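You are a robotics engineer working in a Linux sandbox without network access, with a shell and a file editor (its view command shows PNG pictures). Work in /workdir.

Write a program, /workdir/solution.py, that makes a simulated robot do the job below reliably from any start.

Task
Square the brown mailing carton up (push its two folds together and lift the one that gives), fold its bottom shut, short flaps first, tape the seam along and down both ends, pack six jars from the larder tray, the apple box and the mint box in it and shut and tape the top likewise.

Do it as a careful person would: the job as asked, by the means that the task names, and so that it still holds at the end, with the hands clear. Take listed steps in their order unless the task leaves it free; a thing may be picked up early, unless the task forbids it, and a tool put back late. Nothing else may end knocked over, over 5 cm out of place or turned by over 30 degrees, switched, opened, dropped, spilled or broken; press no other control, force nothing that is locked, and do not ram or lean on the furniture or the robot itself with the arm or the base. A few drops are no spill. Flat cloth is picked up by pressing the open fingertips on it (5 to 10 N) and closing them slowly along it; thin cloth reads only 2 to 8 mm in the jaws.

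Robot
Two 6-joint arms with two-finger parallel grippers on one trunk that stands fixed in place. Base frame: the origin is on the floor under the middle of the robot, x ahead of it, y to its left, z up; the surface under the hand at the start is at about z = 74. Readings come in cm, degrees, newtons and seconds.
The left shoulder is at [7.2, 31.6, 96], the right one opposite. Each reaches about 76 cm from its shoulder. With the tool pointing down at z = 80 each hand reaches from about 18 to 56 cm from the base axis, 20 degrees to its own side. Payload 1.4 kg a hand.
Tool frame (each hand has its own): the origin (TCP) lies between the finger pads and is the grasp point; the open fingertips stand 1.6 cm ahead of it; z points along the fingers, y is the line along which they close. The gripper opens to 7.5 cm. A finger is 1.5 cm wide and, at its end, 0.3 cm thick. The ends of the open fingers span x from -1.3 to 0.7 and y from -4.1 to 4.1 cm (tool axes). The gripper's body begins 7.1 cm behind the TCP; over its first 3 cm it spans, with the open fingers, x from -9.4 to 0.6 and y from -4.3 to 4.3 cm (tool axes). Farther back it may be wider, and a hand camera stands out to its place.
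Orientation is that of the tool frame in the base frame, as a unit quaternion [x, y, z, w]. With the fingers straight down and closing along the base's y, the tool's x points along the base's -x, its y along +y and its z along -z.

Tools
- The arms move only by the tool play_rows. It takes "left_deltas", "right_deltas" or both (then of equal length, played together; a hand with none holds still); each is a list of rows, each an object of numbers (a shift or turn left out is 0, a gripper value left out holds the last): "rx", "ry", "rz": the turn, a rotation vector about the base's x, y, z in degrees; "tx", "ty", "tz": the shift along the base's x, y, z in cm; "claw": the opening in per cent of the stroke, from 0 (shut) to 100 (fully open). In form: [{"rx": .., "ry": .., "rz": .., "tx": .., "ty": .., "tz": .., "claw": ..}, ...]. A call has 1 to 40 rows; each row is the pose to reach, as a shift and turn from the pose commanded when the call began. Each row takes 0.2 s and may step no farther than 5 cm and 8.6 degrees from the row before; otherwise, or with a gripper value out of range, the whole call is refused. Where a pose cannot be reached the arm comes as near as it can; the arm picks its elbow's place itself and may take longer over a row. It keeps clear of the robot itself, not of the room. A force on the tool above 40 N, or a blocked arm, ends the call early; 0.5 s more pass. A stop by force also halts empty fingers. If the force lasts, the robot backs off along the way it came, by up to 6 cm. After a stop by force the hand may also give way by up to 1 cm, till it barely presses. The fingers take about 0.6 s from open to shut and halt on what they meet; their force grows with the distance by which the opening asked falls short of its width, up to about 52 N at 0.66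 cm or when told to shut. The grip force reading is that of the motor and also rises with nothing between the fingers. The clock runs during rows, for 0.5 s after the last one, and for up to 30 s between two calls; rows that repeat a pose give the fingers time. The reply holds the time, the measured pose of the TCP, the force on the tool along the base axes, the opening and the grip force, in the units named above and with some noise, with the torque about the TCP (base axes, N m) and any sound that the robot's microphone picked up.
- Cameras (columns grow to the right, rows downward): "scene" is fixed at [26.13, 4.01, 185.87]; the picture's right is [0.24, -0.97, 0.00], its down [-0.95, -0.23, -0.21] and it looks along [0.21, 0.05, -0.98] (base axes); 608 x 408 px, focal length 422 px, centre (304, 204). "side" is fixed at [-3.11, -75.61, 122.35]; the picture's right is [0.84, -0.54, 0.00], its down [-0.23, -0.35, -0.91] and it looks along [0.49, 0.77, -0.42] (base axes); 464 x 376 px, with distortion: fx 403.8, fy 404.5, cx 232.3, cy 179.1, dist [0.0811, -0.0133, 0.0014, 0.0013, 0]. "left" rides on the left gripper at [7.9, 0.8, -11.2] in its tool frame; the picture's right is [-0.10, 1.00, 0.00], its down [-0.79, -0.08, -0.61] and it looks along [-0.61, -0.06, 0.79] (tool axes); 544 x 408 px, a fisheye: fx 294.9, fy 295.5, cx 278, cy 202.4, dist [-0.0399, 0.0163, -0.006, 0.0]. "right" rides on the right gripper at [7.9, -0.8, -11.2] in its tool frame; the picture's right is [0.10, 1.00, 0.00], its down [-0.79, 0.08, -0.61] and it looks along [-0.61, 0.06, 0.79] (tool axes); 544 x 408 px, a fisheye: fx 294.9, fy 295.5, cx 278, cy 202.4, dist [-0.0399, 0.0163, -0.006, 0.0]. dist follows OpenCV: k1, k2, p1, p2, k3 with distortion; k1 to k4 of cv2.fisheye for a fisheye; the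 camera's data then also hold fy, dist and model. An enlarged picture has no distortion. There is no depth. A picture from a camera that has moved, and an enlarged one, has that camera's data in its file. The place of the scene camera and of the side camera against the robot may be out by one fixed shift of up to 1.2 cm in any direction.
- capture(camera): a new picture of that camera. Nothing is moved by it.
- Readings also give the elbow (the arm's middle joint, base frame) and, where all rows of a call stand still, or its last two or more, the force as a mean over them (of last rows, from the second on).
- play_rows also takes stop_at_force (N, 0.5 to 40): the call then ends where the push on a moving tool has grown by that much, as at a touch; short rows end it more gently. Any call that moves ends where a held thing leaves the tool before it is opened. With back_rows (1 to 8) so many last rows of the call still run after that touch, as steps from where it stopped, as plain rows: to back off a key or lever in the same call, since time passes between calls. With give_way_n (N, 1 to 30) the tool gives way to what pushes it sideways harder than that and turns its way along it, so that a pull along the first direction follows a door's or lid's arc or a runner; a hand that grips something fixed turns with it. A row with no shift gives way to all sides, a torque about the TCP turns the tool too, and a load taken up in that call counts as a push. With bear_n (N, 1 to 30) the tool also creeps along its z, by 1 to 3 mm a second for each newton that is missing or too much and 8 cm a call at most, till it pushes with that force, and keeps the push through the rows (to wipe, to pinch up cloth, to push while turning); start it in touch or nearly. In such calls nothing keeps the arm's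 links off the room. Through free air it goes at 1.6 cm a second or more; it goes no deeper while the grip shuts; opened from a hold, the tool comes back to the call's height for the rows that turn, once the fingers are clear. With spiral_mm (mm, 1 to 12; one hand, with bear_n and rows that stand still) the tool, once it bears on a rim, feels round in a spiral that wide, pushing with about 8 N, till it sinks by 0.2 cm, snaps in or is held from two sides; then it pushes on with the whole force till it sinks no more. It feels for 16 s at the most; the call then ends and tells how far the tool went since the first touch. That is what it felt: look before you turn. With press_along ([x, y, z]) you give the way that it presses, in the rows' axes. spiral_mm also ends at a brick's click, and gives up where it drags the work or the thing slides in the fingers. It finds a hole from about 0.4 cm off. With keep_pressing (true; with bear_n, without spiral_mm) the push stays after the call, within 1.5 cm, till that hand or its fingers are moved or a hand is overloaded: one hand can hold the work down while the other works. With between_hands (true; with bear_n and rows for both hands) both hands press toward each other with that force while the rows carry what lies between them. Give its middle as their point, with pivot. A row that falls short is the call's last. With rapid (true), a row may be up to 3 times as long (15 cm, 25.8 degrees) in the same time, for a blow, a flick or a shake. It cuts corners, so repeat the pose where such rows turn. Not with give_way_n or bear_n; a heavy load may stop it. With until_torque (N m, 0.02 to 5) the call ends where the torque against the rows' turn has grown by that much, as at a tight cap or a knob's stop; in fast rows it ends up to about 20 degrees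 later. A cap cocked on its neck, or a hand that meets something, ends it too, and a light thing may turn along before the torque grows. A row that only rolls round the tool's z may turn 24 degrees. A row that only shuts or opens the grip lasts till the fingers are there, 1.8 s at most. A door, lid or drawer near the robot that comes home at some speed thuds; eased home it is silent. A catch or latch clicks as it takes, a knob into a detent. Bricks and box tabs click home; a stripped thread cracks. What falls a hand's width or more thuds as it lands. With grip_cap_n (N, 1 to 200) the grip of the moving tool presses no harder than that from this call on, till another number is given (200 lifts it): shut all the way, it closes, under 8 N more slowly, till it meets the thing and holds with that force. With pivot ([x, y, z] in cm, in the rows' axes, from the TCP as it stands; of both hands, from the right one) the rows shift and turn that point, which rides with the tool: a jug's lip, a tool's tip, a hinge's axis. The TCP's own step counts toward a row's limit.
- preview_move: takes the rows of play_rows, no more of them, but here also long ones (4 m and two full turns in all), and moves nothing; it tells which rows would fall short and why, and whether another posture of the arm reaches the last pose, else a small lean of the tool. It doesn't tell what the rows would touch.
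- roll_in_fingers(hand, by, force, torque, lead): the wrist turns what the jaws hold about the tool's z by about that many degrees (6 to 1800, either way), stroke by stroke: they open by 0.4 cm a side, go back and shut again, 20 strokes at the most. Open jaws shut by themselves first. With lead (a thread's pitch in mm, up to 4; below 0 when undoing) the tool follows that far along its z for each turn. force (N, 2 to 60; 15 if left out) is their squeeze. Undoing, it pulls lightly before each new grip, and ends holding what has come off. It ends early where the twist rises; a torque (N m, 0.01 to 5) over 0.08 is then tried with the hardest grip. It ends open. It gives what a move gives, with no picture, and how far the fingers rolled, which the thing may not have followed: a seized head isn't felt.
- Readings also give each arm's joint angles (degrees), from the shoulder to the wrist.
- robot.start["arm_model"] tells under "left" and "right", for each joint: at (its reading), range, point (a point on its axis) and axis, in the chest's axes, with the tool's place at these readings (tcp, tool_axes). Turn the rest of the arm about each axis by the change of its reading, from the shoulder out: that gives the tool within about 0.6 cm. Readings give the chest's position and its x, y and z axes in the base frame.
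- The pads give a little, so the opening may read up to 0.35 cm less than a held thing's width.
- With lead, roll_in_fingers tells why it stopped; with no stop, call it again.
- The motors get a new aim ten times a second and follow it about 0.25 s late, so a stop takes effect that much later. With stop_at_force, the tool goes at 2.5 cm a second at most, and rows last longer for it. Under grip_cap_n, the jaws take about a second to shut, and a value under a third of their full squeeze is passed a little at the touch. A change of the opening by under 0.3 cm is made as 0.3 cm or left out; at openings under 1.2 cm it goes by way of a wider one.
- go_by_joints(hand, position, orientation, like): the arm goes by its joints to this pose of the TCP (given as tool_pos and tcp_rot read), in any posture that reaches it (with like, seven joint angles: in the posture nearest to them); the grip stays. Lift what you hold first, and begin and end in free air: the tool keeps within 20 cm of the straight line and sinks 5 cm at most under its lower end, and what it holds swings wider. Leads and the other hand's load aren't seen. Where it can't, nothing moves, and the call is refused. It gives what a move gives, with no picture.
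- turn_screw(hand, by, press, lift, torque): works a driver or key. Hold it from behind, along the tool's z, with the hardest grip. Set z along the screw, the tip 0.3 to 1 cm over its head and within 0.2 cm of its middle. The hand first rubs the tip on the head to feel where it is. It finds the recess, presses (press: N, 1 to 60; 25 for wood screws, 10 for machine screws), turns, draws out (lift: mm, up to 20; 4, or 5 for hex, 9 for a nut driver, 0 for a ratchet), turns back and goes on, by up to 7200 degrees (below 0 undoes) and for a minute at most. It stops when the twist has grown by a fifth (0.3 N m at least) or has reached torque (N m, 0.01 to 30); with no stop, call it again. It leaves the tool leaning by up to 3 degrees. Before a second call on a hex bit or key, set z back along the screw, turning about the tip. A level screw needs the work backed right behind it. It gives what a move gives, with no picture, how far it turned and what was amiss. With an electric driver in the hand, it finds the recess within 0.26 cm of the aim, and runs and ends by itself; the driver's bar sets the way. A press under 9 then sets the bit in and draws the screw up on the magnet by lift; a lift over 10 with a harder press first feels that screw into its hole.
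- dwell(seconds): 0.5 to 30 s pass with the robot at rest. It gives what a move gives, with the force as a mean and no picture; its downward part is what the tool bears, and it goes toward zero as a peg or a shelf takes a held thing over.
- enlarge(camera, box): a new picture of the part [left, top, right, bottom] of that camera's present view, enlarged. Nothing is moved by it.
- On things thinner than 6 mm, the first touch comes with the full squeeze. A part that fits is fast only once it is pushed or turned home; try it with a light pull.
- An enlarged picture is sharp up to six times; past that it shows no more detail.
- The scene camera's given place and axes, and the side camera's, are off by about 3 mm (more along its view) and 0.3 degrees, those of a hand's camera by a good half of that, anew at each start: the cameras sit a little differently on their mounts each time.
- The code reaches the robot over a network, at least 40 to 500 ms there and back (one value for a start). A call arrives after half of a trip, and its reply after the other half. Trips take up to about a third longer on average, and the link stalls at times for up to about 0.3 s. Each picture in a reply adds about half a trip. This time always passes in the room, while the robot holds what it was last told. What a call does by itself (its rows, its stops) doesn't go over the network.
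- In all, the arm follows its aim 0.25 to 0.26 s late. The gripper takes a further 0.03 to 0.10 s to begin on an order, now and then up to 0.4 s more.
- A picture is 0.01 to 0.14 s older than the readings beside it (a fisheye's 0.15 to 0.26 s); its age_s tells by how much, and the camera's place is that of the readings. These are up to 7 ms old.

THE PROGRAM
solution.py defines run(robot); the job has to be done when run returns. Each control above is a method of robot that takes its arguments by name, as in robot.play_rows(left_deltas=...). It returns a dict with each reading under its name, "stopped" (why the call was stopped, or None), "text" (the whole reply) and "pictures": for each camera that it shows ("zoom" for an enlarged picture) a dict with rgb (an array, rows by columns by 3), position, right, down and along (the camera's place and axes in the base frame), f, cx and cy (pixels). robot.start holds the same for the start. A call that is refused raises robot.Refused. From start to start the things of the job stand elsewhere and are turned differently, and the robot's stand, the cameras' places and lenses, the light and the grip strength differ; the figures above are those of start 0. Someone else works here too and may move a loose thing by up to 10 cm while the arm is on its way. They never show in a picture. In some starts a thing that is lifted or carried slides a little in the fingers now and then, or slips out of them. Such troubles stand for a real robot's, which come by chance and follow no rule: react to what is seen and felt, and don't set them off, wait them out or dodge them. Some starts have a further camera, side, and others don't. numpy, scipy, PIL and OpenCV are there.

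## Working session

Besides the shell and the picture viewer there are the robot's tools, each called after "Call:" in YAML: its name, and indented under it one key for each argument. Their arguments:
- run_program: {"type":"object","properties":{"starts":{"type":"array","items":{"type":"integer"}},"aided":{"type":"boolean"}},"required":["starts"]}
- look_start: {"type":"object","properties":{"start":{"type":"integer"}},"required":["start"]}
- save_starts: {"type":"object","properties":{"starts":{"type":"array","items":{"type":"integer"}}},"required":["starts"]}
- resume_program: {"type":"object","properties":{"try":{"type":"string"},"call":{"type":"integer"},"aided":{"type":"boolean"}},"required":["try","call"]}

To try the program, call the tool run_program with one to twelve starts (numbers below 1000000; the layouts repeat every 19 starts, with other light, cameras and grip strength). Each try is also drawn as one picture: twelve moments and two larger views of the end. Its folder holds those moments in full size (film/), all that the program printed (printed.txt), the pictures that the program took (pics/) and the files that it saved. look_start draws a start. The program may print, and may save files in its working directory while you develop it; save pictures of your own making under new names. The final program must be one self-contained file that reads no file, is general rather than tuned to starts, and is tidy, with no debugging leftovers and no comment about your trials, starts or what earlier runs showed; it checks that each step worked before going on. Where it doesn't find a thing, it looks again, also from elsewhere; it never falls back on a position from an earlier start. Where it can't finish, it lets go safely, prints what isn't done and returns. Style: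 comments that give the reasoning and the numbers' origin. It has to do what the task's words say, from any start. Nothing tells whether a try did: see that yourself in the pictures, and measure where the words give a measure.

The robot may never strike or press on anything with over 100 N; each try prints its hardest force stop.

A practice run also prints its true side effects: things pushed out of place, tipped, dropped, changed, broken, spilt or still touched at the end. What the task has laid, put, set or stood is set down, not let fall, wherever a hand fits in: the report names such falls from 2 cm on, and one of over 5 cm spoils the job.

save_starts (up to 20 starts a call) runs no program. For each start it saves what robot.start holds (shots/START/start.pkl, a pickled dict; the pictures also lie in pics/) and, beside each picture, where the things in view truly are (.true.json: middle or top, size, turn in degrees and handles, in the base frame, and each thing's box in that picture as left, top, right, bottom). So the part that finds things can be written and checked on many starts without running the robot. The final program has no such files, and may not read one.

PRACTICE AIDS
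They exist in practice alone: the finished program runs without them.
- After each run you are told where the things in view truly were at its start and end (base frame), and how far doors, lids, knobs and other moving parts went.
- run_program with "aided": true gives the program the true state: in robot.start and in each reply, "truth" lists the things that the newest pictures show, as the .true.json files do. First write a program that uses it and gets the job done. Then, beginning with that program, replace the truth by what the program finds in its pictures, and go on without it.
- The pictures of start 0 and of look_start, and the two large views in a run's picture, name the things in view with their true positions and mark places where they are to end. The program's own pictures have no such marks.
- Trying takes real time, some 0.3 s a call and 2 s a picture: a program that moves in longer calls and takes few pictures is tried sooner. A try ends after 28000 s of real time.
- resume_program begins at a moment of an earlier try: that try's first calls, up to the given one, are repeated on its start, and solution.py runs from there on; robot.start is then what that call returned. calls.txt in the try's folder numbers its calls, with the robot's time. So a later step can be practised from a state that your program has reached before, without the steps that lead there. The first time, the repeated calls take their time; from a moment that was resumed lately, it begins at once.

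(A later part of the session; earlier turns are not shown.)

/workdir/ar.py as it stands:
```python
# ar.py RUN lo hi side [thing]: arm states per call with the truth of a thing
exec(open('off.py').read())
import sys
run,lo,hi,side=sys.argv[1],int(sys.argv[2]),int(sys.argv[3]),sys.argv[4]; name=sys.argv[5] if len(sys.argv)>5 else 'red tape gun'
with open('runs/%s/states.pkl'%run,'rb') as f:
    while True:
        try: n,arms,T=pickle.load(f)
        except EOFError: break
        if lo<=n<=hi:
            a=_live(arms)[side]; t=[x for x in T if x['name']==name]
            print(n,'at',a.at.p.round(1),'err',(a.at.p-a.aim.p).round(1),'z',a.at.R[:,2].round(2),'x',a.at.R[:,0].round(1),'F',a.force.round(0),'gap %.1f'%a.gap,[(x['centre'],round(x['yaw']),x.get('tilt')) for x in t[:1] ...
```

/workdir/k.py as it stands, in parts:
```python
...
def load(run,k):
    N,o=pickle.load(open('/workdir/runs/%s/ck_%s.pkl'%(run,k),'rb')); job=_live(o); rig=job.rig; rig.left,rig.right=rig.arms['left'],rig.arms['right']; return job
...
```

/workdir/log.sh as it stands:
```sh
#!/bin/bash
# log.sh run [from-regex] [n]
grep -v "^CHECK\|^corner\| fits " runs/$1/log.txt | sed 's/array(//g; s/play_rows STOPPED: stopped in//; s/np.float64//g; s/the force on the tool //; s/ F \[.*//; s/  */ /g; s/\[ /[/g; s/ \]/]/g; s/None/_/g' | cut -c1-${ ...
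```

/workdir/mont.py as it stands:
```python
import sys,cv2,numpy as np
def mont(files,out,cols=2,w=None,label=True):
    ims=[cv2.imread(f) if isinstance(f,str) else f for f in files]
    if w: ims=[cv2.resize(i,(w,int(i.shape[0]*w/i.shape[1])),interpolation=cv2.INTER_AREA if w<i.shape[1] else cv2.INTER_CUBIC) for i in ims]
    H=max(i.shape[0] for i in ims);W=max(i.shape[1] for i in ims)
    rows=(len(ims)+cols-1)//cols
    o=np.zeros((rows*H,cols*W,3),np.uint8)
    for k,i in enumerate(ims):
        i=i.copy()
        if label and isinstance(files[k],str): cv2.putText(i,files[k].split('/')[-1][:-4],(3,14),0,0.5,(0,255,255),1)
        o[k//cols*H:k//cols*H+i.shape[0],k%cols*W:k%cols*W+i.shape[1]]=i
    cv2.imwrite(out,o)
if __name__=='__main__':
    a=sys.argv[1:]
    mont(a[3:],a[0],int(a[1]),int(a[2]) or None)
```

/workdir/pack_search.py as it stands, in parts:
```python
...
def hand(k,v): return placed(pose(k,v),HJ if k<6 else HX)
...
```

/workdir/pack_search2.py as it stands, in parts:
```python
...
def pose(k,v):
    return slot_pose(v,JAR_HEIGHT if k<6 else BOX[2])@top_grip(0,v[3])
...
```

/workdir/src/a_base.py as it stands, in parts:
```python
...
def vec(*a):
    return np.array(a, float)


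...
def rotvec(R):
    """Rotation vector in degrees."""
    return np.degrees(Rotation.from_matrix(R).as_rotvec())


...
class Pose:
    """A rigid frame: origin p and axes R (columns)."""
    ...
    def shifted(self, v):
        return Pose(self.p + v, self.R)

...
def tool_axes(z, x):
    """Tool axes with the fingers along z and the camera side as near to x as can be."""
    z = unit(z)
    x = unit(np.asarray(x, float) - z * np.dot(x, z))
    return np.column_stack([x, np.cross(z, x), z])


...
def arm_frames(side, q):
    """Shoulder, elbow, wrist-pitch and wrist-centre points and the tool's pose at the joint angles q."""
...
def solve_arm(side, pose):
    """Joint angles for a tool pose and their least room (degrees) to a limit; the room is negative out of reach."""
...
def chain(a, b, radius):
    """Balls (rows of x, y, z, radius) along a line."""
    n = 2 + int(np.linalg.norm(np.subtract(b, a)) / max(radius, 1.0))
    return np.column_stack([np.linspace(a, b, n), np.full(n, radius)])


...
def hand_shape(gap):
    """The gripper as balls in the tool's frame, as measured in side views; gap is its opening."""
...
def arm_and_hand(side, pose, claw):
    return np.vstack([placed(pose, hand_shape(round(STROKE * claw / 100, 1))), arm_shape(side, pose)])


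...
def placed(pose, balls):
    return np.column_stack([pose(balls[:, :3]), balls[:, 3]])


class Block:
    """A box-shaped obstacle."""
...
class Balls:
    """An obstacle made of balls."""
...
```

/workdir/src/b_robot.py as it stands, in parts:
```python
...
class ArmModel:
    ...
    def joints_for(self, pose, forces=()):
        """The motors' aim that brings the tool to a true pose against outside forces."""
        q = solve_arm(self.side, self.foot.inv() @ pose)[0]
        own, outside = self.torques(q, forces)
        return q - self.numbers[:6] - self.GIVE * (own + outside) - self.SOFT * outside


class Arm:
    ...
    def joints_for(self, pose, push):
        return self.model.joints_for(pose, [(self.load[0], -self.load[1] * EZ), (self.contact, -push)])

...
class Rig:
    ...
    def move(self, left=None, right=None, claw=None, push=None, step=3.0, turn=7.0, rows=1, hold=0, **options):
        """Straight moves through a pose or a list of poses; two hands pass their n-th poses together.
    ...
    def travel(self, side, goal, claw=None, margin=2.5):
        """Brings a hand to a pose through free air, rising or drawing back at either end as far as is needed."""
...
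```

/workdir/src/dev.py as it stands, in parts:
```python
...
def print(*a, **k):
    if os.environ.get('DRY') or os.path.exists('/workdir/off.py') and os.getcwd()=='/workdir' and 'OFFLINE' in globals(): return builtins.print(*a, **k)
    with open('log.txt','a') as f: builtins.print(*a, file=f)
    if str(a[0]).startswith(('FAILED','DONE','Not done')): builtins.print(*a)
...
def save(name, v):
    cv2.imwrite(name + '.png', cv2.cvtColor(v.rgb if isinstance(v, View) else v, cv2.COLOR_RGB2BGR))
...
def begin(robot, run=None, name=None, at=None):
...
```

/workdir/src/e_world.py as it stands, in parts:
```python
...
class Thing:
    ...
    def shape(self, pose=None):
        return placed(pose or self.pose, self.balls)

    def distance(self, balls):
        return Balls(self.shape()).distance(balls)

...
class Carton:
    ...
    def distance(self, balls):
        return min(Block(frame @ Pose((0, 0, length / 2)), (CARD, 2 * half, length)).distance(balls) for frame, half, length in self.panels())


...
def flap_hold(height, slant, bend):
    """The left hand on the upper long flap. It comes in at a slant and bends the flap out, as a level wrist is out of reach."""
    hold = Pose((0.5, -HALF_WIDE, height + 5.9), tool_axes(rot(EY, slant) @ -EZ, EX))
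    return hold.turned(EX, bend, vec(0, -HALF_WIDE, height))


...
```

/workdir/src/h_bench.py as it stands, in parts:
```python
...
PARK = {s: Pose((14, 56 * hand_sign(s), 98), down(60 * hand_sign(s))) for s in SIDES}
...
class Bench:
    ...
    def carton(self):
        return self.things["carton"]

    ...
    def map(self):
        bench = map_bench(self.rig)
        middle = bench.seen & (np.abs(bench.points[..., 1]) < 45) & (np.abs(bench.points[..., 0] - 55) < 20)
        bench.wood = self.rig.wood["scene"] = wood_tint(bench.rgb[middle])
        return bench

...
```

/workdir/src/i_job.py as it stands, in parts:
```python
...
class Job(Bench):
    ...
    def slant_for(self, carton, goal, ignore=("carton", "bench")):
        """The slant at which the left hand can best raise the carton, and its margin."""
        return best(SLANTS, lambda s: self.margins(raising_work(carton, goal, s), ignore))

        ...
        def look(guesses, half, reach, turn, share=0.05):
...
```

View /workdir/start0/pics/000_side.png

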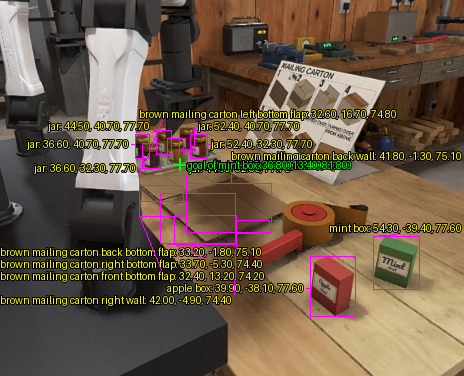

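View /workdir/start0/pics/000_scene.png

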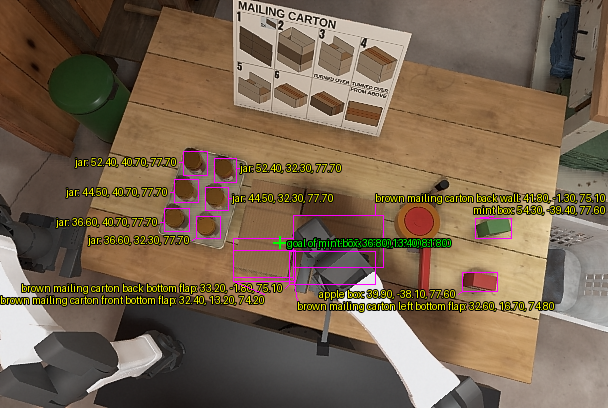

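```bash
cd /workdir && cat > selfc.py <<'E'
exec(open('off.py').read())
import sys
def states(run):
    out={}
    with open('runs/%s/states.pkl'%run,'rb') as f:
        while True:
            try: n,arms,T=pickle.load(f)
            except EOFError: break
            out[n]=(arms,T)
    return out
def loadjob(run,k):
    class R: start={}
    return begin(R(),run,str(k))
if __name__=='__main__':
  for run in ('077_start208','077_start214','077_start209'):
    job=loadjob(run,3); rig=job.rig
    slant,m=job.slant_for(job.carton,job.standing); print(run,'slant',slant,m)
    hold=flap_hold(job.carton.height,slant,18); goal=job.carton.pose@hold.shifted(-5*hold.R[:,2])
    def play(tracks,**o):
        for i,(p,c,f) in enumerate(tracks['left']):
            q=rig.left.joints_for(p,f); hand=placed(p,hand_shape(7.5))
            sh,el,pi,ce,_=arm_frames('left',q)
            up=Balls(chain(sh,el,3.6)).distance(hand); ft=Balls(chain((6,30,84),(6,30,96),4)).distance(hand)
            fo=Balls(chain(el,pi,3.5)).distance(hand[hand_shape(7.5)[:,0]>2])
            print(i+1,p.p.round(1),q.round(0),'upper %.1f foot %.1f fore %.1f stand %.1f'%(up,ft,fo,rig.obstacles['stand'].distance(arm_and_hand('left',p,100))), 'other %.1f'%Balls(rig.right.shape()).distance(arm_and_hand('left',p,100)))
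    rig.play=play
    rig.travel('left',goal,100)
E
OMP_NUM_THREADS=1 python3 selfc.py
```

```text
077_start208 slant 42 6.59180446291773
1 [ 27.7  42.4 103.8] [-30. -14. 102.  71.  89.  -7.] upper 9.2 foot 15.4 fore 7.9 stand 8.4 other 47.0
2 [ 27.9  42.5 107.6] [-30. -15.  95.  74.  89.  -7.] upper 9.8 foot 17.4 fore 7.4 stand 8.4 other 46.6
3 [ 27.7  42.4 111.4] [-30. -17.  88.  78.  89.  -7.] upper 10.1 foot 19.2 fore 6.7 stand 8.4 other 46.3
4 [ 27.  42. 115.] [-30. -18.  81.  81.  89.  -7.] upper 10.0 foot 20.8 fore 6.0 stand 8.4 other 46.0
5 [ 29.6  41.2 113.6] [-23. -17.  85.  75.  93.  -9.] upper 11.1 foot 20.2 fore 7.3 stand 8.4 other 46.7
6 [ 32.2  39.8 112.3] [-15. -17.  89.  70.  97. -10.] upper 12.1 foot 19.7 fore 8.1 stand 8.4 other 47.3
7 [ 34.6  37.8 110.9] [ -8. -16.  93.  64. 101. -12.] upper 13.0 foot 19.3 fore 8.3 stand 8.4 other 47.9
8 [ 36.6  35.4 109.5] [ -1. -15.  97.  58. 105. -13.] upper 13.7 foot 19.0 fore 8.5 stand 8.4 other 48.5
9 [ 38.3  32.6 108.1] [  7. -15. 102.  53. 109. -15.] upper 14.3 foot 18.7 fore 8.5 stand 8.4 other 48.6
10 [ 39.4  29.4 106.8] [ 14. -14. 106.  47. 113. -16.] upper 14.7 foot 18.4 fore 8.4 stand 8.4 other 48.3
11 [ 40.1  26.  105.4] [ 22. -13. 109.  41. 117. -17.] upper 14.9 foot 18.0 fore 8.3 stand 8.4 other 46.6
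12 [ 40.1  22.6 104.1] [ 29. -12. 113.  36. 121. -19.] upper 15.1 foot 17.7 fore 8.1 stand 8.4 other 43.4
13 [ 39.6  19.1 102.9] [ 37. -12. 117.  31. 125. -20.] upper 15.0 foot 17.2 fore 7.9 stand 8.4 other 40.2
14 [ 38.5  15.7 101.7] [ 44. -11. 121.  25. 129. -22.] upper 14.8 foot 16.7 fore 7.8 stand 8.4 other 36.7
15 [ 36.9  12.6 100.5] [ 52. -10. 125.  20. 133. -23.] upper 14.4 foot 16.1 fore 7.6 stand 8.4 other 33.0
16 [34.8  9.7 99.5] [ 59.  -9. 128.  15. 137. -24.] upper 13.8 foot 15.4 fore 7.3 stand 8.4 other 29.6
17 [32.3  7.3 98.5] [ 67.  -8. 132.  10. 141. -25.] upper 13.1 foot 14.6 fore 7.1 stand 8.4 other 26.9
18 [29.6  5.4 97.5] [ 74.  -7. 135.   5. 145. -27.] upper 12.3 foot 13.7 fore 6.9 stand 8.4 other 24.7
19 [26.6  4.  96.7] [ 82.  -6. 139.   0. 149. -28.] upper 11.3 foot 12.7 fore 6.6 stand 8.4 other 23.4
20 [23.6  3.1 96. ] [ 89.  -5. 142.  -4. 153. -29.] upper 10.2 foot 11.5 fore 6.3 stand 8.4 other 23.2
21 [20.5  2.7 95.3] [ 97.  -4. 146.  -8. 157. -29.] upper 9.0 foot 10.3 fore 6.0 stand 7.3 other 23.1
22 [17.6  2.8 94.8] [104.  -4. 149. -12. 161. -30.] upper 7.7 foot 9.0 fore 5.8 stand 6.5 other 23.9
23 [19.4  1.4 94. ] [ 99.  -0. 149. -21. 157. -36.] upper 9.7 foot 11.0 fore 5.6 stand 5.8 other 22.6
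24 [21.4  0.1 93.4] [ 94.   4. 149. -30. 153. -42.] upper 11.7 foot 12.9 fore 5.5 stand 5.2 other 21.6
25 [23.7 -1.  92.9] [ 89.   8. 148. -39. 149. -48.] upper 13.7 foot 14.9 fore 5.5 stand 4.7 other 21.1
26 [26.2 -1.8 92.5] [ 84.  12. 148. -48. 145. -53.] upper 15.7 foot 16.8 fore 5.6 stand 5.1 other 21.2
27 [26.2 -1.8 92.5] [ 84.  12. 148. -48. 145. -53.] upper 15.7 foot 16.8 fore 5.6 stand 5.1 other 21.2
077_start214 slant 30 2.2493841636169236
1 [27.7 40.2 99.1] [-24. -13. 112.  66.  91. -13.] upper 8.0 foot 12.6 fore 7.9 stand 8.4 other 47.4
2 [28.2 38.4 98.2] [-16. -13. 115.  64.  96. -12.] upper 7.7 foot 11.8 fore 7.9 stand 8.4 other 47.7
3 [28.6 36.6 97.5] [ -8. -14. 117.  63. 100. -11.] upper 7.4 foot 11.1 fore 7.9 stand 8.4 other 48.0
4 [28.8 34.8 96.8] [ -1. -14. 120.  61. 104. -10.] upper 7.0 foot 10.3 fore 7.9 stand 8.4 other 48.5
5 [28.9 33.  96.2] [  7. -15. 122.  59. 109.  -9.] upper 6.5 foot 9.6 fore 8.0 stand 8.4 other 48.4
6 [28.9 31.3 95.7] [ 15. -15. 125.  58. 113.  -8.] upper 6.0 foot 8.8 fore 8.0 stand 8.4 other 47.9
7 [28.8 29.5 95.3] [ 23. -15. 127.  56. 117.  -7.] upper 5.5 foot 8.0 fore 8.0 stand 8.4 other 46.7
8 [28.5 27.8 94.9] [ 31. -15. 129.  55. 121.  -6.] upper 5.0 foot 7.3 fore 8.1 stand 8.4 other 44.2
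9 [28.1 26.1 94.7] [ 38. -16. 131.  54. 126.  -5.] upper 4.4 foot 6.5 fore 8.1 stand 8.4 other 41.8
10 [27.6 24.4 94.5] [ 46. -16. 133.  53. 130.  -3.] upper 3.8 foot 5.7 fore 8.1 stand 8.4 other 38.5
11 [26.9 22.8 94.4] [ 54. -16. 135.  52. 134.  -2.] upper 3.1 foot 4.9 fore 8.1 stand 8.4 other 35.5
12 [26.1 21.2 94.3] [ 62. -15. 137.  51. 139.  -1.] upper 2.5 foot 4.1 fore 8.2 stand 8.4 other 32.9
13 [25.2 19.7 94.4] [ 70. -15. 139.  50. 143.   1.] upper 1.9 foot 3.4 fore 8.2 stand 8.4 other 31.0
14 [24.1 18.2 94.4] [ 77. -15. 141.  49. 147.   3.] upper 1.4 foot 2.6 fore 8.3 stand 8.3 other 29.6
15 [22.9 16.9 94.6] [ 85. -14. 143.  49. 151.   5.] upper 0.8 foot 1.9 fore 8.4 stand 7.8 other 29.0
16 [21.6 15.7 94.8] [ 92. -14. 145.  49. 156.   7.] upper 0.1 foot 1.2 fore 8.6 stand 7.5 other 29.2
17 [20.2 14.6 95.1] [100. -13. 146.  49. 160.  10.] upper -0.4 foot 0.6 fore 8.7 stand 7.3 other 30.1
18 [18.7 13.7 95.4] [107. -11. 148.  50. 164.  14.] upper -0.8 foot -0.0 fore 9.0 stand 7.2 other 31.6
19 [19.2 13.3 94.4] [105. -11. 149.  43. 163.   8.] upper -0.2 foot 0.6 fore 8.6 stand 6.4 other 30.9
20 [19.8 12.9 93.6] [102. -12. 151.  35. 161.   1.] upper 0.5 foot 1.4 fore 8.1 stand 5.7 other 30.3
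21 [20.5 12.5 92.9] [ 99. -12. 152.  27. 160.  -6.] upper 1.2 foot 2.2 fore 7.7 stand 5.1 other 29.8
22 [21.2 12.2 92.3] [ 97. -12. 154.  19. 158. -12.] upper 2.0 foot 2.9 fore 7.3 stand 4.6 other 29.5
23 [22.  11.8 91.9] [ 94. -11. 155.  11. 157. -19.] upper 2.9 foot 3.7 fore 6.9 stand 4.2 other 29.4
24 [22.9 11.5 91.6] [ 91. -11. 157.   4. 156. -25.] upper 3.7 foot 4.4 fore 6.6 stand 4.1 other 29.4
25 [23.9 11.2 91.5] [ 88. -11. 159.  -4. 154. -31.] upper 4.6 foot 5.2 fore 6.2 stand 4.0 other 29.7
26 [24.8 11.  91.5] [ 86. -11. 160. -12. 153. -37.] upper 5.4 foot 6.1 fore 5.9 stand 4.2 other 30.1
27 [25.9 11.  91.8] [ 83. -10. 162. -20. 151. -43.] upper 6.2 foot 6.9 fore 5.7 stand 4.6 other 30.6
28 [26.9 11.  92.1] [ 80. -10. 164. -28. 150. -49.] upper 6.9 foot 7.7 fore 5.5 stand 5.4 other 31.3
29 [28.  11.2 92.7] [ 77.  -9. 165. -35. 148. -56.] upper 7.7 foot 8.4 fore 5.3 stand 6.3 other 32.1
30 [28.  11.2 92.7] [ 77.  -9. 165. -35. 148. -56.] upper 7.7 foot 8.4 fore 5.3 stand 6.3 other 32.1
077_start209 slant 36 2.941292170127653
1 [ 26.5  41.8 102.4] [-29. -10. 102.  73.  89. -11.] upper 7.8 foot 14.9 fore 7.3 stand 8.4 other 47.2
2 [ 25.8  41.6 104.8] [-29. -10.  97.  79.  89. -11.] upper 7.6 foot 16.4 fore 6.1 stand 8.4 other 47.1
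3 [ 27.4  40.4 103.6] [-22. -11. 101.  74.  93. -13.] upper 8.1 foot 15.4 fore 7.1 stand 8.4 other 47.2
4 [ 28.9  39.  102.5] [-14. -12. 104.  69.  96. -15.] upper 8.4 foot 14.6 fore 7.6 stand 8.4 other 47.5
5 [ 30.3  37.3 101.5] [ -7. -13. 108.  64. 100. -17.] upper 8.8 foot 13.8 fore 7.9 stand 8.4 other 47.9
6 [ 31.6  35.4 100.6] [ -0. -13. 112.  59. 104. -19.] upper 9.0 foot 13.1 fore 8.1 stand 8.4 other 48.4
7 [32.6 33.2 99.8] [  7. -14. 115.  54. 108. -21.] upper 9.2 foot 12.5 fore 8.2 stand 8.4 other 48.5
8 [33.3 30.8 99.1] [ 14. -15. 119.  49. 111. -23.] upper 9.2 foot 12.0 fore 8.2 stand 8.4 other 48.3
9 [33.7 28.3 98.4] [ 21. -16. 123.  44. 115. -25.] upper 9.2 foot 11.4 fore 8.0 stand 8.4 other 46.8
10 [33.7 25.7 97.9] [ 29. -17. 127.  39. 119. -27.] upper 9.1 foot 10.9 fore 7.7 stand 8.4 other 44.2
11 [33.4 23.2 97.4] [ 36. -18. 131.  34. 122. -29.] upper 8.8 foot 10.4 fore 7.5 stand 8.4 other 41.3
12 [32.7 20.6 96.9] [ 43. -18. 134.  29. 126. -31.] upper 8.4 foot 9.8 fore 7.2 stand 8.4 other 38.3
13 [31.6 18.3 96.6] [ 50. -19. 138.  24. 130. -32.] upper 8.0 foot 9.2 fore 6.9 stand 8.4 other 35.5
14 [30.3 16.1 96.3] [ 57. -20. 142.  19. 134. -34.] upper 7.3 foot 8.5 fore 6.6 stand 8.4 other 33.3
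15 [28.6 14.2 96. ] [ 65. -21. 146.  14. 137. -36.] upper 6.6 foot 7.8 fore 6.2 stand 8.4 other 31.7
16 [26.8 12.6 95.8] [ 72. -22. 150.   9. 141. -38.] upper 5.9 foot 7.0 fore 5.9 stand 8.4 other 30.6
17 [24.8 11.3 95.6] [ 79. -23. 154.   4. 145. -40.] upper 5.0 foot 6.1 fore 5.5 stand 8.4 other 30.2
18 [22.7 10.4 95.4] [ 86. -24. 157.  -1. 149. -42.] upper 4.2 foot 5.2 fore 5.1 stand 7.9 other 30.7
19 [20.6  9.8 95.3] [ 94. -25. 161.  -6. 152. -44.] upper 3.4 foot 4.2 fore 4.7 stand 7.4 other 30.7
20 [18.5  9.6 95.1] [101. -26. 165. -11. 156. -46.] upper 2.5 foot 3.3 fore 4.3 stand 6.9 other 31.1
21 [19.5  8.5 94.5] [ 97. -22. 165. -18. 152. -49.] upper 3.9 foot 4.8 fore 4.3 stand 6.4 other 30.1
22 [20.7  7.4 94. ] [ 93. -17. 164. -25. 149. -52.] upper 5.4 foot 6.3 fore 4.4 stand 6.0 other 29.2
23 [22.   6.5 93.6] [ 89. -13. 164. -32. 145. -56.] upper 6.9 foot 7.9 fore 4.4 stand 5.6 other 28.5
24 [23.5  5.7 93.2] [ 85.  -8. 163. -39. 142. -59.] upper 8.5 foot 9.5 fore 4.5 stand 5.2 other 28.0
25 [25.1  5.1 92.8] [ 80.  -3. 163. -46. 138. -63.] upper 10.1 foot 11.1 fore 4.7 stand 5.2 other 27.8
26 [26.9  4.7 92.6] [ 76.   1. 163. -54. 134. -66.] upper 11.5 foot 12.7 fore 4.8 stand 5.5 other 27.9
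27 [26.9  4.7 92.6] [ 76.   1. 163. -54. 134. -66.] upper 11.5 foot 12.7 fore 4.8 stand 5.5 other 27.9
```

```bash
cd /workdir; cat build.sh; cat > exp/x.py <<'E'
def run(robot):
    job=begin(robot); rig=job.rig
    rig.move(**PARK, step=4.5, turn=8.2)
    arm=rig.left
    def preview(qs):
        rows=[]
        last=solve_arm('left',arm.told)[0]
        for q in qs:
            p=arm_frames('left',np.array(q,float))[-1]
            d=np.r_[p.p-arm.told.p,rotvec(p.R@arm.told.R.T)]
            rows.append(dict(zip(("tx","ty","tz","rx","ry","rz"),map(float,d))))
        try: return robot.preview_move(left_deltas=rows)['text']
        except robot.Refused as e: return 'REFUSED %s'%e
    q0=solve_arm('left',arm.told)[0]
    for name,base in (('a',[-4,149,-12,161,-30]),('b',[-4,149,-12,90,0]),('c',[20,100,-30,90,0]),('d',[-4,100,0,90,0]),('e',[-4,60,30,90,0]),('f',[-26,165,-11,156,-46])):
        mid=np.r_[40,base]
        qs=[q0+(mid-q0)*k/10 for k in range(1,11)]+[np.r_[y,base] for y in range(46,166,4)]
        t=preview(qs)
        print(name,base,'\n',t[:900])
    # look at the middle of the stand
    rig.travel('left',Pose((42,10,104),tool_axes((-0.75,-0.1,-0.6),(0,0,1))) if False else arm_frames('left',vec(30,10,80,60,150,0))[-1])
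    save('look1',rig.look('left'))
    rig.travel('left',arm_frames('left',vec(30,10,80,20,170,0))[-1])
    save('look2',rig.look('left'))
E
./build.sh exp/x.py
```

```text
#!/bin/bash
# build.sh exp/file.py : dev build
cd /workdir; cat src/[a-z]_*.py src/dev.py $1 > solution.py; python3 -m py_compile solution.py
```

Call:
run_program:
  starts: [0]

```text
start 0: the program ran to its end; ended at 11 s after 11 calls; force stops 0; side effects: none; picture: runs/078_start0/film.png
truly, at the start (base frame, cm): brown mailing carton middle [41.0, 13.6, 74.2], turned -87.0 degrees; jar middle [36.6, 40.7, 77.7], turned -99.0 degrees; brown mailing carton inside top [36.8, 13.4, 81.8], turned -87.0 degrees; jar middle [44.5, 32.3, 77.7], turned -99.0 degrees; jar middle [52.4, 40.7, 77.7], turned -90.0 degrees; jar middle [44.5, 40.7, 77.7], turned -81.0 degrees; jar middle [52.4, 32.3, 77.7], turned -81.0 degrees; jar middle [36.6, 32.3, 77.7], turned -90.0 degrees; apple box middle [39.9, -38.1, 77.6], turned -88.0 degrees; mint box middle [54.3, -39.4, 77.6], turned -67.0 degrees; brown mailing carton back bottom flap middle [33.2, -1.8, 75.1], turned to 0.0 degrees (shut 90.0, open 0.0); brown mailing carton right bottom flap middle [33.7, -5.3, 74.4], turned to -0.0 degrees (shut 90.0, open 0.0); brown mailing carton back wall middle [41.8, -1.3, 75.1], turned to 178.0 degrees (shut 90.0, open 0.0); brown mailing carton front bottom flap middle [32.4, 13.2, 74.2], turned to 0.0 degrees (shut 90.0, open 0.0); brown mailing carton right wall middle [42.0, -4.9, 74.4], turned to 2.0 degrees (shut 90.0, open 0.0); brown mailing carton left bottom flap middle [32.6, 16.7, 74.8], turned to 0.0 degrees (shut 90.0, open 0.0)
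truly, at the end (base frame, cm): jar middle [36.6, 40.7, 77.7], turned -99.0 degrees; brown mailing carton inside top [36.8, 13.4, 81.8], turned -87.0 degrees; jar middle [44.5, 32.3, 77.7], turned -99.0 degrees; jar middle [52.4, 40.7, 77.7], turned -90.0 degrees; jar middle [44.5, 40.7, 77.7], turned -81.0 degrees; jar middle [52.4, 32.3, 77.7], turned -81.0 degrees; jar middle [36.6, 32.3, 77.7], turned -90.0 degrees; apple box middle [39.9, -38.1, 77.6], turned -88.0 degrees; mint box middle [54.3, -39.4, 77.6], turned -67.0 degrees
truly, parts that move: brown mailing carton back bottom flap turns from 90 (shut) to 0 (open) degrees: 0 at the start, 0 to 0 on the way, 0 at the end; brown mailing carton right bottom flap turns from 90 (shut) to 0 (open) degrees: -0 at the start, -0 to -0 on the way, -0 at the end; brown mailing carton back wall turns from 90 (shut) to 0 (open) degrees: 178 at the start, 178 to 178 on the way, 178 at the end; brown mailing carton front bottom flap turns from 90 (shut) to 0 (open) degrees: 0 at the start, 0 to 0 on the way, 0 at the end; brown mailing carton right wall turns from 90 (shut) to 0 (open) degrees: 2 at the start, 2 to 2 on the way, 2 at the end; brown mailing carton left bottom flap turns from 90 (shut) to 0 (open) degrees: 0 at the start, 0 to 0 on the way, 0 at the end; brown mailing carton left wall turns from 90 (shut) to 0 (open) degrees: 2 at the start, 2 to 2 on the way, 2 at the end; brown mailing carton left top flap turns from 90 (shut) to 0 (open) degrees: 0 at the start, 0 to 0 on the way, 0 at the end
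```

```bash
cd /workdir && cat runs/078_start0/log.txt | cut -c1-700; python3 mont.py /tmp/m.png 2 544 runs/078_start0/look1.png runs/078_start0/look2.png
```

```text
a [-4, 149, -12, 161, -30] 
 left hand would fall short: row 25, 26, 27, 28, 29, 30, 31, 32, 33, 34, 35, 36, 37, 38, 39, 40 (row 25: the arm would meet the robot's body; short by 1.5 cm and 3.0 degrees; another posture of the arm reaches the last pose)
b [-4, 149, -12, 90, 0] 
 left hand would fall short: row 16, 17, 18, 19, 20, 21, 22, 23, 24, 25, 26, 27, 28, 29, 30, 31, 32, 33, 34, 35, 36, 37, 38, 39, 40 (row 16: the arm would meet the robot's body; short by 0.7 cm and 1.0 degrees; another posture of the arm reaches the last pose)
c [20, 100, -30, 90, 0] 
 left hand would fall short: row 21, 22, 23, 24, 25, 26, 27, 28, 29, 30, 31, 32, 33, 34, 35, 36, 37, 38, 39, 40 (row 21: the arm would meet the other arm; short by 3.0 cm and 3.0 degrees; another posture of the arm reaches the last pose)
d [-4, 100, 0, 90, 0] 
 left hand would fall short: row 25, 26, 27, 28, 29, 30, 31, 32, 33, 34, 35, 36, 37, 38, 39, 40 (row 25: the arm would meet the robot's body; short by 2.3 cm and 3.0 degrees; another posture of the arm reaches the last pose)
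e [-4, 60, 30, 90, 0] 
 left hand would fall short: row 22, 23, 24, 25, 26, 27, 28, 29, 30, 31, 32, 33, 34, 35, 36, 37, 38, 39, 40 (row 22: the arm would meet the robot's body; short by 1.4 cm and 2.0 degrees; another posture of the arm reaches the last pose)
f [-26, 165, -11, 156, -46] 
 left hand would fall short: row 27, 28, 29, 30, 31, 32, 33, 34, 35, 36, 37, 38, 39, 40 (row 27: the arm would meet the robot's body; short by 1.7 cm and 340.0 degrees; another posture of the arm reaches the last pose)
```

View /tmp/m.png

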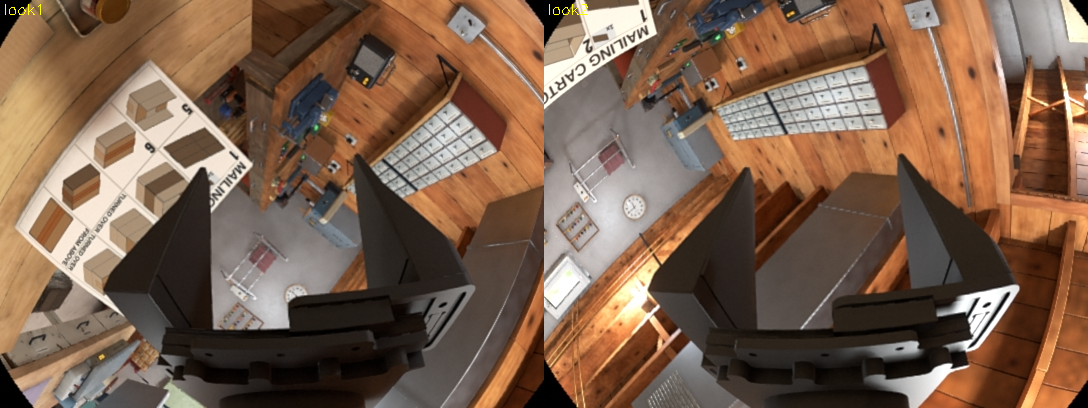

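```bash
cd /workdir && cat > body.py <<'E'
exec(open('off.py').read())
stand=Block(Pose((0, 0, 80)), (32, 86, 8))
for name,base,row in (('a',[-4,149,-12,161,-30],25),('b',[-4,149,-12,90,0],16),('c',[20,100,-30,90,0],21),('d',[-4,100,0,90,0],25),('e',[-4,60,30,90,0],22),('f',[-26,165,-11,156,-46],27)):
    for r in (row-1,row):
        q=np.r_[46+4*(r-11),base]; sh,el,pi,ce,T=arm_frames('left',q)
        B=arm_and_hand('left',T,100)
        print(name,r,q[0],'el',el.round(0),'pi',pi.round(0),'ce',ce.round(0),'tcp',T.p.round(0),'stand %.1f'%stand.distance(B), 'mast',[round(Block(Pose((x,0,130)),(0.1,0.1,100)).distance(B),1) for x in (-12,-8,-4,0)])
E
OMP_NUM_THREADS=1 python3 body.py
```

```text
a 24 98 el [  6.  30. 122.] pi [  3.  11. 106.] ce [  3.   6. 101.] tcp [19.  4. 96.] stand 7.4 mast [np.float64(10.7), np.float64(6.7), np.float64(2.8), np.float64(-0.9)]
a 25 102 el [  6.  30. 122.] pi [  2.  11. 106.] ce [  1.   6. 101.] tcp [17.  3. 96.] stand 7.4 mast [np.float64(8.8), np.float64(4.8), np.float64(1.0), np.float64(-1.5)]
b 15 62 el [  6.  30. 122.] pi [ 15.  13. 106.] ce [ 18.   8. 101.] tcp [22.  0. 86.] stand 2.6 mast [np.float64(26.4), np.float64(22.5), np.float64(18.5), np.float64(14.5)]
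b 16 66 el [  6.  30. 122.] pi [ 14.  13. 106.] ce [ 16.   8. 101.] tcp [20. -1. 86.] stand 0.8 mast [np.float64(24.5), np.float64(20.5), np.float64(16.5), np.float64(12.5)]
c 20 82 el [  8.  19. 121.] pi [ 11.  -5. 114.] ce [ 12. -12. 114.] tcp [ 14. -29. 109.] stand 8.4 mast [np.float64(18.4), np.float64(14.5), np.float64(10.6), np.float64(6.6)]
c 21 86 el [  7.  19. 121.] pi [  8.  -5. 114.] ce [  9. -13. 114.] tcp [ 10. -29. 109.] stand 8.4 mast [np.float64(16.5), np.float64(12.5), np.float64(8.5), np.float64(4.5)]
d 24 98 el [  6.  30. 122.] pi [  2.   5. 126.] ce [  1.  -2. 125.] tcp [ -1. -18. 119.] stand 8.4 mast [np.float64(9.4), np.float64(5.4), np.float64(1.6), np.float64(-1.9)]
d 25 102 el [  6.  30. 122.] pi [  1.   5. 126.] ce [ -1.  -2. 125.] tcp [ -4. -18. 119.] stand 8.4 mast [np.float64(7.2), np.float64(3.2), np.float64(-0.6), np.float64(-3.0)]
e 21 86 el [  6.  30. 122.] pi [  7.  13. 141.] ce [  8.   6. 142.] tcp [  9. -11. 138.] stand 8.4 mast [np.float64(15.2), np.float64(11.4), np.float64(7.9), np.float64(4.8)]
e 22 90 el [  6.  30. 122.] pi [  6.  13. 141.] ce [  6.   6. 142.] tcp [  6. -11. 138.] stand 8.4 mast [np.float64(12.8), np.float64(9.1), np.float64(5.9), np.float64(2.9)]
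f 26 106 el [  9.  39. 120.] pi [  3.  19. 105.] ce [  1.  14. 101.] tcp [17.  8. 96.] stand 7.5 mast [np.float64(12.6), np.float64(9.7), np.float64(7.7), np.float64(6.4)]
f 27 110 el [  9.  39. 120.] pi [  2.  20. 105.] ce [  0.  14. 101.] tcp [15.  7. 96.] stand 7.5 mast [np.float64(11.8), np.float64(9.3), np.float64(7.6), np.float64(5.1)]
```

```bash
cd /workdir && ./log.sh 077_start217 "===== 1 " 4 200; ./log.sh 077_start217 "===== 7" 110 170
```

```text
===== 1 find room to work in call 33 t 49
[33] 49s margins 2.19 2.33 2.21 6.38 2.28
flat (34.5 -3.4 -3) lane (40.0 -10.5 -5) standing (40.0 -8.0 126) spot (42.0 -6.0 115) upright (40.0 -2.0 134) parking (26.0 -48.0 50) cpu 7
===== 2 move the tape gun aside call 34 t 57
===== 7 turn the carton over call 188 t 405
[191] 414s C ST at (42.4 -7.7 128) moved [0. 0. 0.] 0 s 30/0.24 A [90, 90, 90, 90] sk 0 
[198] 424s C ST at (42.8 -5.0 114) moved [0.6 -0.1 0.] -1 s 24/0.21 A [90, 90, 90, 90] sk 0 
[201] 434s C ST at (42.8 -5.1 114) moved [-0.1 -0. 0.] 0 s 32/0.22 A [90, 90, 90, 90] sk 0 
[213] 456s C L at (43.9 -5.3 115) moved [-0.2 0. -0.4] -0 s 29/0.21 A [0, 0, 0, 0] sk 0 
[215] 466s C L at (43.9 -5.4 115) moved [0. 0. 0.] -0 s 27/0.23 A [0, 0, 0, 0] sk 0 
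[223] 489s C U at (40.3 -1.9 135) moved [-0.1 -0.3 0.] 1 s 22/0.12 A [0, 0, 0, 0] sk 0 
===== 8 pack jar 1 call 224 t 494
[226] 496s search jar 5 fisheye moved [-0.3 0.2] up [0. 0. 1.] 
[231] 504s C U at (40.3 -1.8 135) moved [0. -0. 0.] 0 s 22/0.12 A [0, 0, 0, 0] sk 0 
[240] 524s search jar 5 fisheye moved [0. 0.5] up [0. -0. 1.] 
[240] 524s packed jar 5 [0.34 -0.35 0.]
===== 9 pack jar 2 call 241 t 525
[243] 529s search jar 4 fisheye moved [-0.2 0.3] up [0. 0. 1.] 
[248] 536s C U at (40.3 -1.8 135) moved [-0. 0. 0.] -0 s 23/0.13 A [0, 0, 0, 0] sk 0 
[257] 555s search jar 4 fisheye moved [0.1 -0.6] up [0. 0. 1.] 
[257] 555s packed jar 4 [-0.48 0.39 0.]
===== 10 pack jar 3 call 258 t 557
[260] 560s search jar 6 fisheye moved [-0.3 0.3] up [0. 0. 1.] 
[265] 567s C U at (40.5 -1.9 135) moved [-0.1 -0.1 0.] -0 s 26/0.15 A [0, 0, 0, 0] sk 0 
[274] 588s search jar 6 fisheye moved [0.7 -1.6] up [0. 0. 1.] 
[274] 588s packed jar 6 [-1.68 0.62 0.]
===== 11 pack jar 4 call 275 t 589
[277] 593s search jar 3 fisheye moved [-0.1 0.4] up [0. 0. 1.] 
[282] 600s C U at (40.9 -1.6 135) moved [-0.1 -0.5 0.] 1 s 26/0.14 A [0, 0, 0, 0] sk 0 
[291] 620s search jar 3 fisheye moved [0.2 -1.1] up [0. 0. 1.] 
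[291] 620s packed jar 3 [-0.88 0.65 0.]
===== 12 pack jar 5 call 292 t 621
[294] 624s search jar 2 fisheye moved [-0.1 0.1] up [0. 0. 1.] 
[299] 631s C U at (40.9 -1.6 135) moved [0. 0. 0.] 0 s 25/0.14 A [0, 0, 0, 0] sk 0 
[308] 652s search jar 2 fisheye moved [-0.9 -1.2] up [0. 0. 1.] 
[308] 652s packed jar 2 [-0.2 1.54 0.]
===== 13 pack jar 6 call 309 t 654
[311] 658s search jar 1 fisheye moved [0.1 0.2] up [0. 0. 1.] 
[316] 665s C U at (40.9 -1.6 135) moved [0. -0. 0.] 0 s 24/0.13 A [0, 0, 0, 0] sk 0 
 [319] row 3 (left hand): changed by as much as was asked; the c
[319] 676s blocked [-2.72 -0.59 6.63]
[321] 677s C U at (40.7 -1.8 135) moved [-0. 0.2 0.] -0 s 10/0.10 A [0, 0, 0, 0] sk 0 
 [323] row 3 (left hand): changed by as much as was asked; the c
[323] 682s blocked [-2.3 -1.27 6.55]
[325] 683s C U at (41.2 -1.3 136) moved [0. -0.6 0.] 1 s 10/0.10 A [0, 0, 0, 0] sk 0 
[333] 698s search jar 1 fisheye moved [0. -0.5] up [0. 0. 1.] 
[333] 698s packed jar 1 [-0.38 0.38 0.]
===== 14 pack the apple box call 334 t 699
[337] 707s search apple box fisheye moved [0. 0.] up [0. 0. 1.] 
[342] 716s C U at (41.0 -1.5 135) moved [-0. 0.3 0.] -1 s 23/0.13 A [0, 0, 0, 0] sk 0 
[351] 736s search apple box fisheye moved [-0.1 -0.2] up [0. 0. 1.] 
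[351] 736s packed apple box [-0.12 0.22 0.]
===== 15 pack the mint box call 352 t 738
[354] 741s search mint box fisheye moved [0.1 0.] up [0. 0. 1.] 
[359] 750s C U at (40.9 -1.6 135) moved [-0. 0.1 0.] -0 s 23/0.13 A [0, 0, 0, 0] sk 0 
 [362] row 4 (right hand): changed by as much as was asked; the 
[362] 761s blocked [-0.57 0.22 4.53]
[364] 762s C U at (41.0 -1.5 136) moved [0. -0.2 0.] 1 s 14/0.13 A [0, 0, 0, 0] sk 0 
[372] 776s search mint box fisheye moved [-0.2 1.] up [0. 0. 1.] 
[372] 776s packed mint box [0.82 -0.62 0.]
===== 16 fold the top shut call 373 t 778
[375] 781s C U at (41.0 -1.4 136) moved [-0. -0. 0.] -0 s 13/0.11 A [0, 0, 0, 0] sk 0 
 [377] row 21 (right hand): passed its limit at 42 N (the readin
[377] 788s MISHAP an arm ran into something
[384] 800s C U at (39.4 0.0 136) moved [2.2 0.1 0.] -0 s 21/0.12 A [0, 0, 0, 0] sk 0 
[384] 800s right gun [27.88 -41.87 76.9] [0. 0. 1.] True
[386] 808s C U at (39.6 0.2 136) moved [-0. -0.3 0.] 0 s 13/0.11 A [0, 0, 0, 0] sk 0 
 [388] row 20 (right hand): passed its limit at 42 N (the readin
[388] 815s MISHAP an arm ran into something
[395] 827s C U at (37.7 2.0 136) moved [2.6 0.1 0.] 1 s 22/0.12 A [0, 0, 0, 0] sk 0 
[395] 827s right gun [27.88 -41.87 76.9] [0. 0. 1.] True
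[397] 835s C U at (37.9 2.1 136) moved [-0. -0.2 0.] 0 s 13/0.11 A [0, 0, 0, 0] sk 0 
 [399] row 20 (right hand): passed its limit at 44 N (the readin
[399] 842s MISHAP an arm ran into something
[406] 854s C U at (35.9 4.1 136) moved [2.8 -0.1 0.] -1 s 21/0.12 A [0, 0, 0, 0] sk 0 
[406] 854s right gun [27.88 -41.87 76.9] [0. 0. 1.] True
[408] 862s C U at (36.0 4.2 137) moved [-0. -0.1 0.] 1 s 12/0.11 A [0, 0, 0, 0] sk 0 
 [410] row 20 (right hand): passed its limit at 42 N (the readin
[410] 870s MISHAP an arm ran into something
[417] 881s C U at (34.0 5.8 137) moved [2.5 0.2 0.] 0 s 18/0.10 A [0, 0, 0, 0] sk 0 
[417] 881s right gun [27.88 -41.87 76.9] [0. 0. 1.] True
[419] 889s C U at (34.2 5.9 138) moved [-0. -0.2 0.] 1 s 11/0.10 A [0, 0, 0, 0] sk 0 
 [421] row 20 (right hand): the arm was blocked (hand on something outside); the comma
[421] 896s MISHAP an arm ran into something
FAILED 16 fold the top shut an arm ran into something
[423] T : 
[430] 909s C U at (32.0 7.6 137) moved [2.7 0.1 0.] -1 s 14/0.08 A [0, 0, 0, 0] sk 0 
[430] 909s right gun [27.88 -41.87 76.9] [0. 0. 1.] True
[430] 909s shift tape gun 12 True 2.65 ('right', [42.2, -28.9, 76.9]), [0., 0., 1.]))
[432] 915s search tape gun fisheye moved [-0.3 0.2] up [0. 0. 1.] 
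[444] 937s search tape gun scene moved [-0.5 -0.] up [0. 0. 1.] 
```

View /workdir/runs/077_start217/film.png

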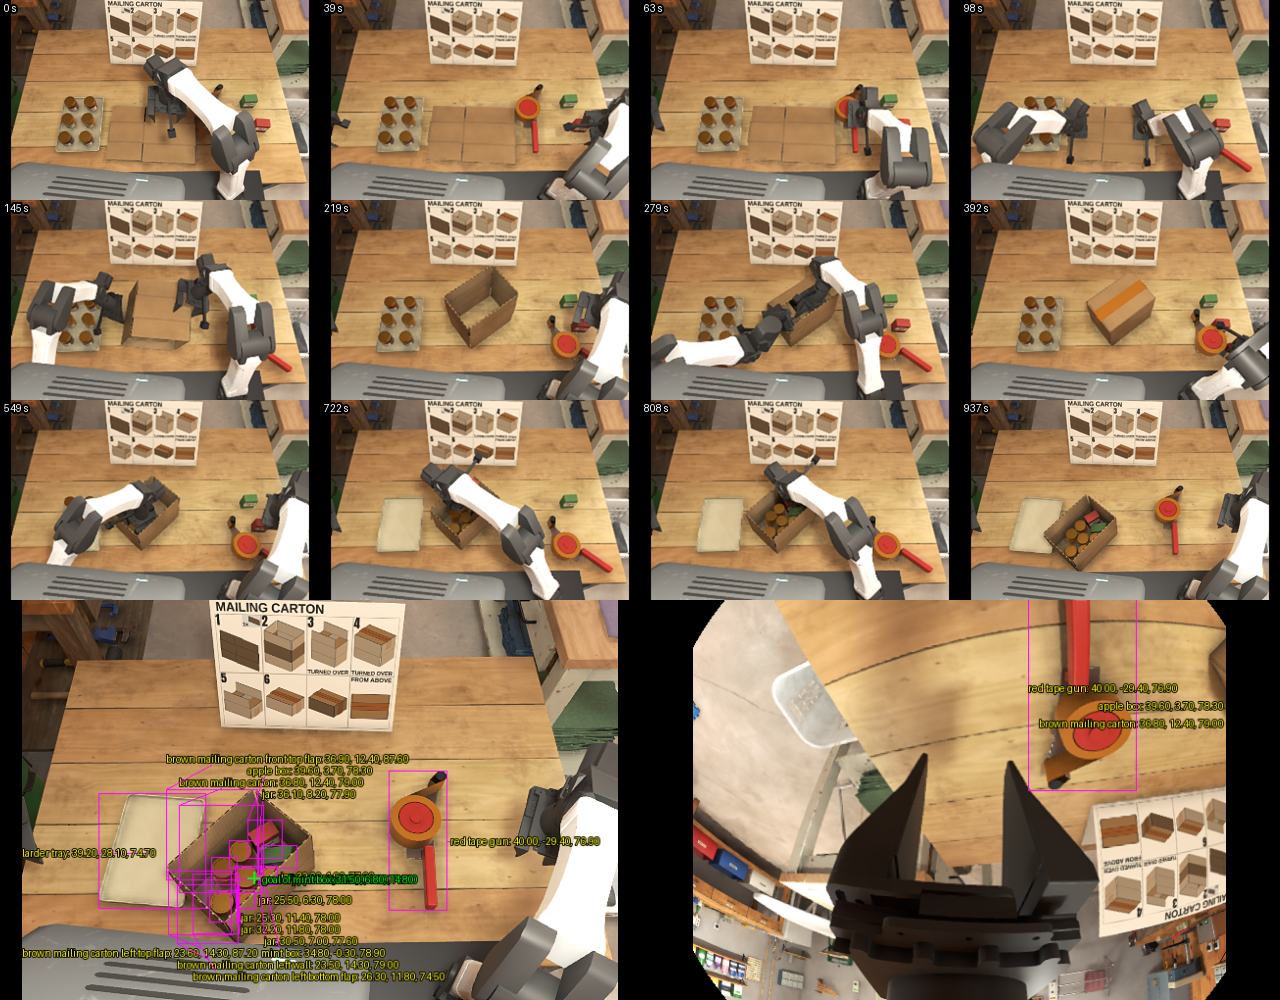

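```bash
cd /workdir; python3 ar.py 077_start217 374 379 right; python3 ar.py 077_start217 386 389 right; echo; grep -n "===== 16" runs/077_start21[0-6]/log.txt | cut -c1-100;  python3 mont.py /tmp/m.png 3 520 runs/077_start217/see375.png runs/077_start217/see384.png runs/077_start217/s0*_s*.png
```

```text
374 at [ 51.2 -10.9  94.7] err [ 0.  -0.1  0.4] z [ 0.51 -0.2  -0.84] x [ 0.5 -0.7  0.5] F [-0. -0.  0.] gap 0.0 []
375 at [ 51.2 -10.9  94.7] err [ 0.  -0.1  0.4] z [ 0.51 -0.2  -0.84] x [ 0.5 -0.7  0.5] F [-0. -0.  0.] gap 0.0 []
376 at [ 51.1 -11.1  92.8] err [-0.1 -0.2  0.4] z [ 0.51 -0.2  -0.84] x [ 0.5 -0.7  0.5] F [1. 1. 1.] gap 0.0 []
377 at [47.7 -8.3 92.5] err [ 2.8 -3.2  8.8] z [ 0.72 -0.44 -0.54] x [ 0.2 -0.6  0.8] F [0. 1. 6.] gap 0.0 []
378 at [47.7 -8.2 92.5] err [-0.   0.1 -0. ] z [ 0.72 -0.44 -0.55] x [ 0.2 -0.6  0.8] F [-1. -3.  5.] gap 0.0 []
379 at [47.3 -7.9 93.3] err [-0.4  0.4 -1.8] z [ 0.69 -0.41 -0.6 ] x [ 0.3 -0.6  0.7] F [-0.  1. -1.] gap 0.0 []
386 at [49.3 -9.6 94.2] err [-0.2 -0.2 -0.1] z [ 0.5  -0.2  -0.84] x [ 0.5 -0.7  0.5] F [-2. -1. -1.] gap 0.0 []
387 at [49.5 -9.4 92.3] err [-0.3 -0.1 -0.1] z [ 0.5  -0.21 -0.84] x [ 0.5 -0.7  0.5] F [1. 0. 1.] gap 0.0 []
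388 at [46.3 -6.6 92.6] err [ 2.8 -3.1  8.9] z [ 0.72 -0.43 -0.54] x [ 0.3 -0.6  0.8] F [-2. -1.  5.] gap 0.0 []
389 at [46.3 -6.6 92.6] err [0. 0. 0.] z [ 0.72 -0.43 -0.54] x [ 0.3 -0.6  0.8] F [ 0. -2.  5.] gap 0.0 []

runs/077_start210/log.txt:167:===== 16 fold the top shut call 424 t 861
runs/077_start211/log.txt:155:===== 16 fold the top shut call 378 t 790
runs/077_start212/log.txt:162:===== 16 fold the top shut call 415 t 926
runs/077_start213/log.txt:158:===== 16 fold the top shut call 400 t 796
runs/077_start215/log.txt:154:===== 16 fold the top shut call 388 t 841
runs/077_start216/log.txt:153:===== 16 fold the top shut call 383 t 924
```

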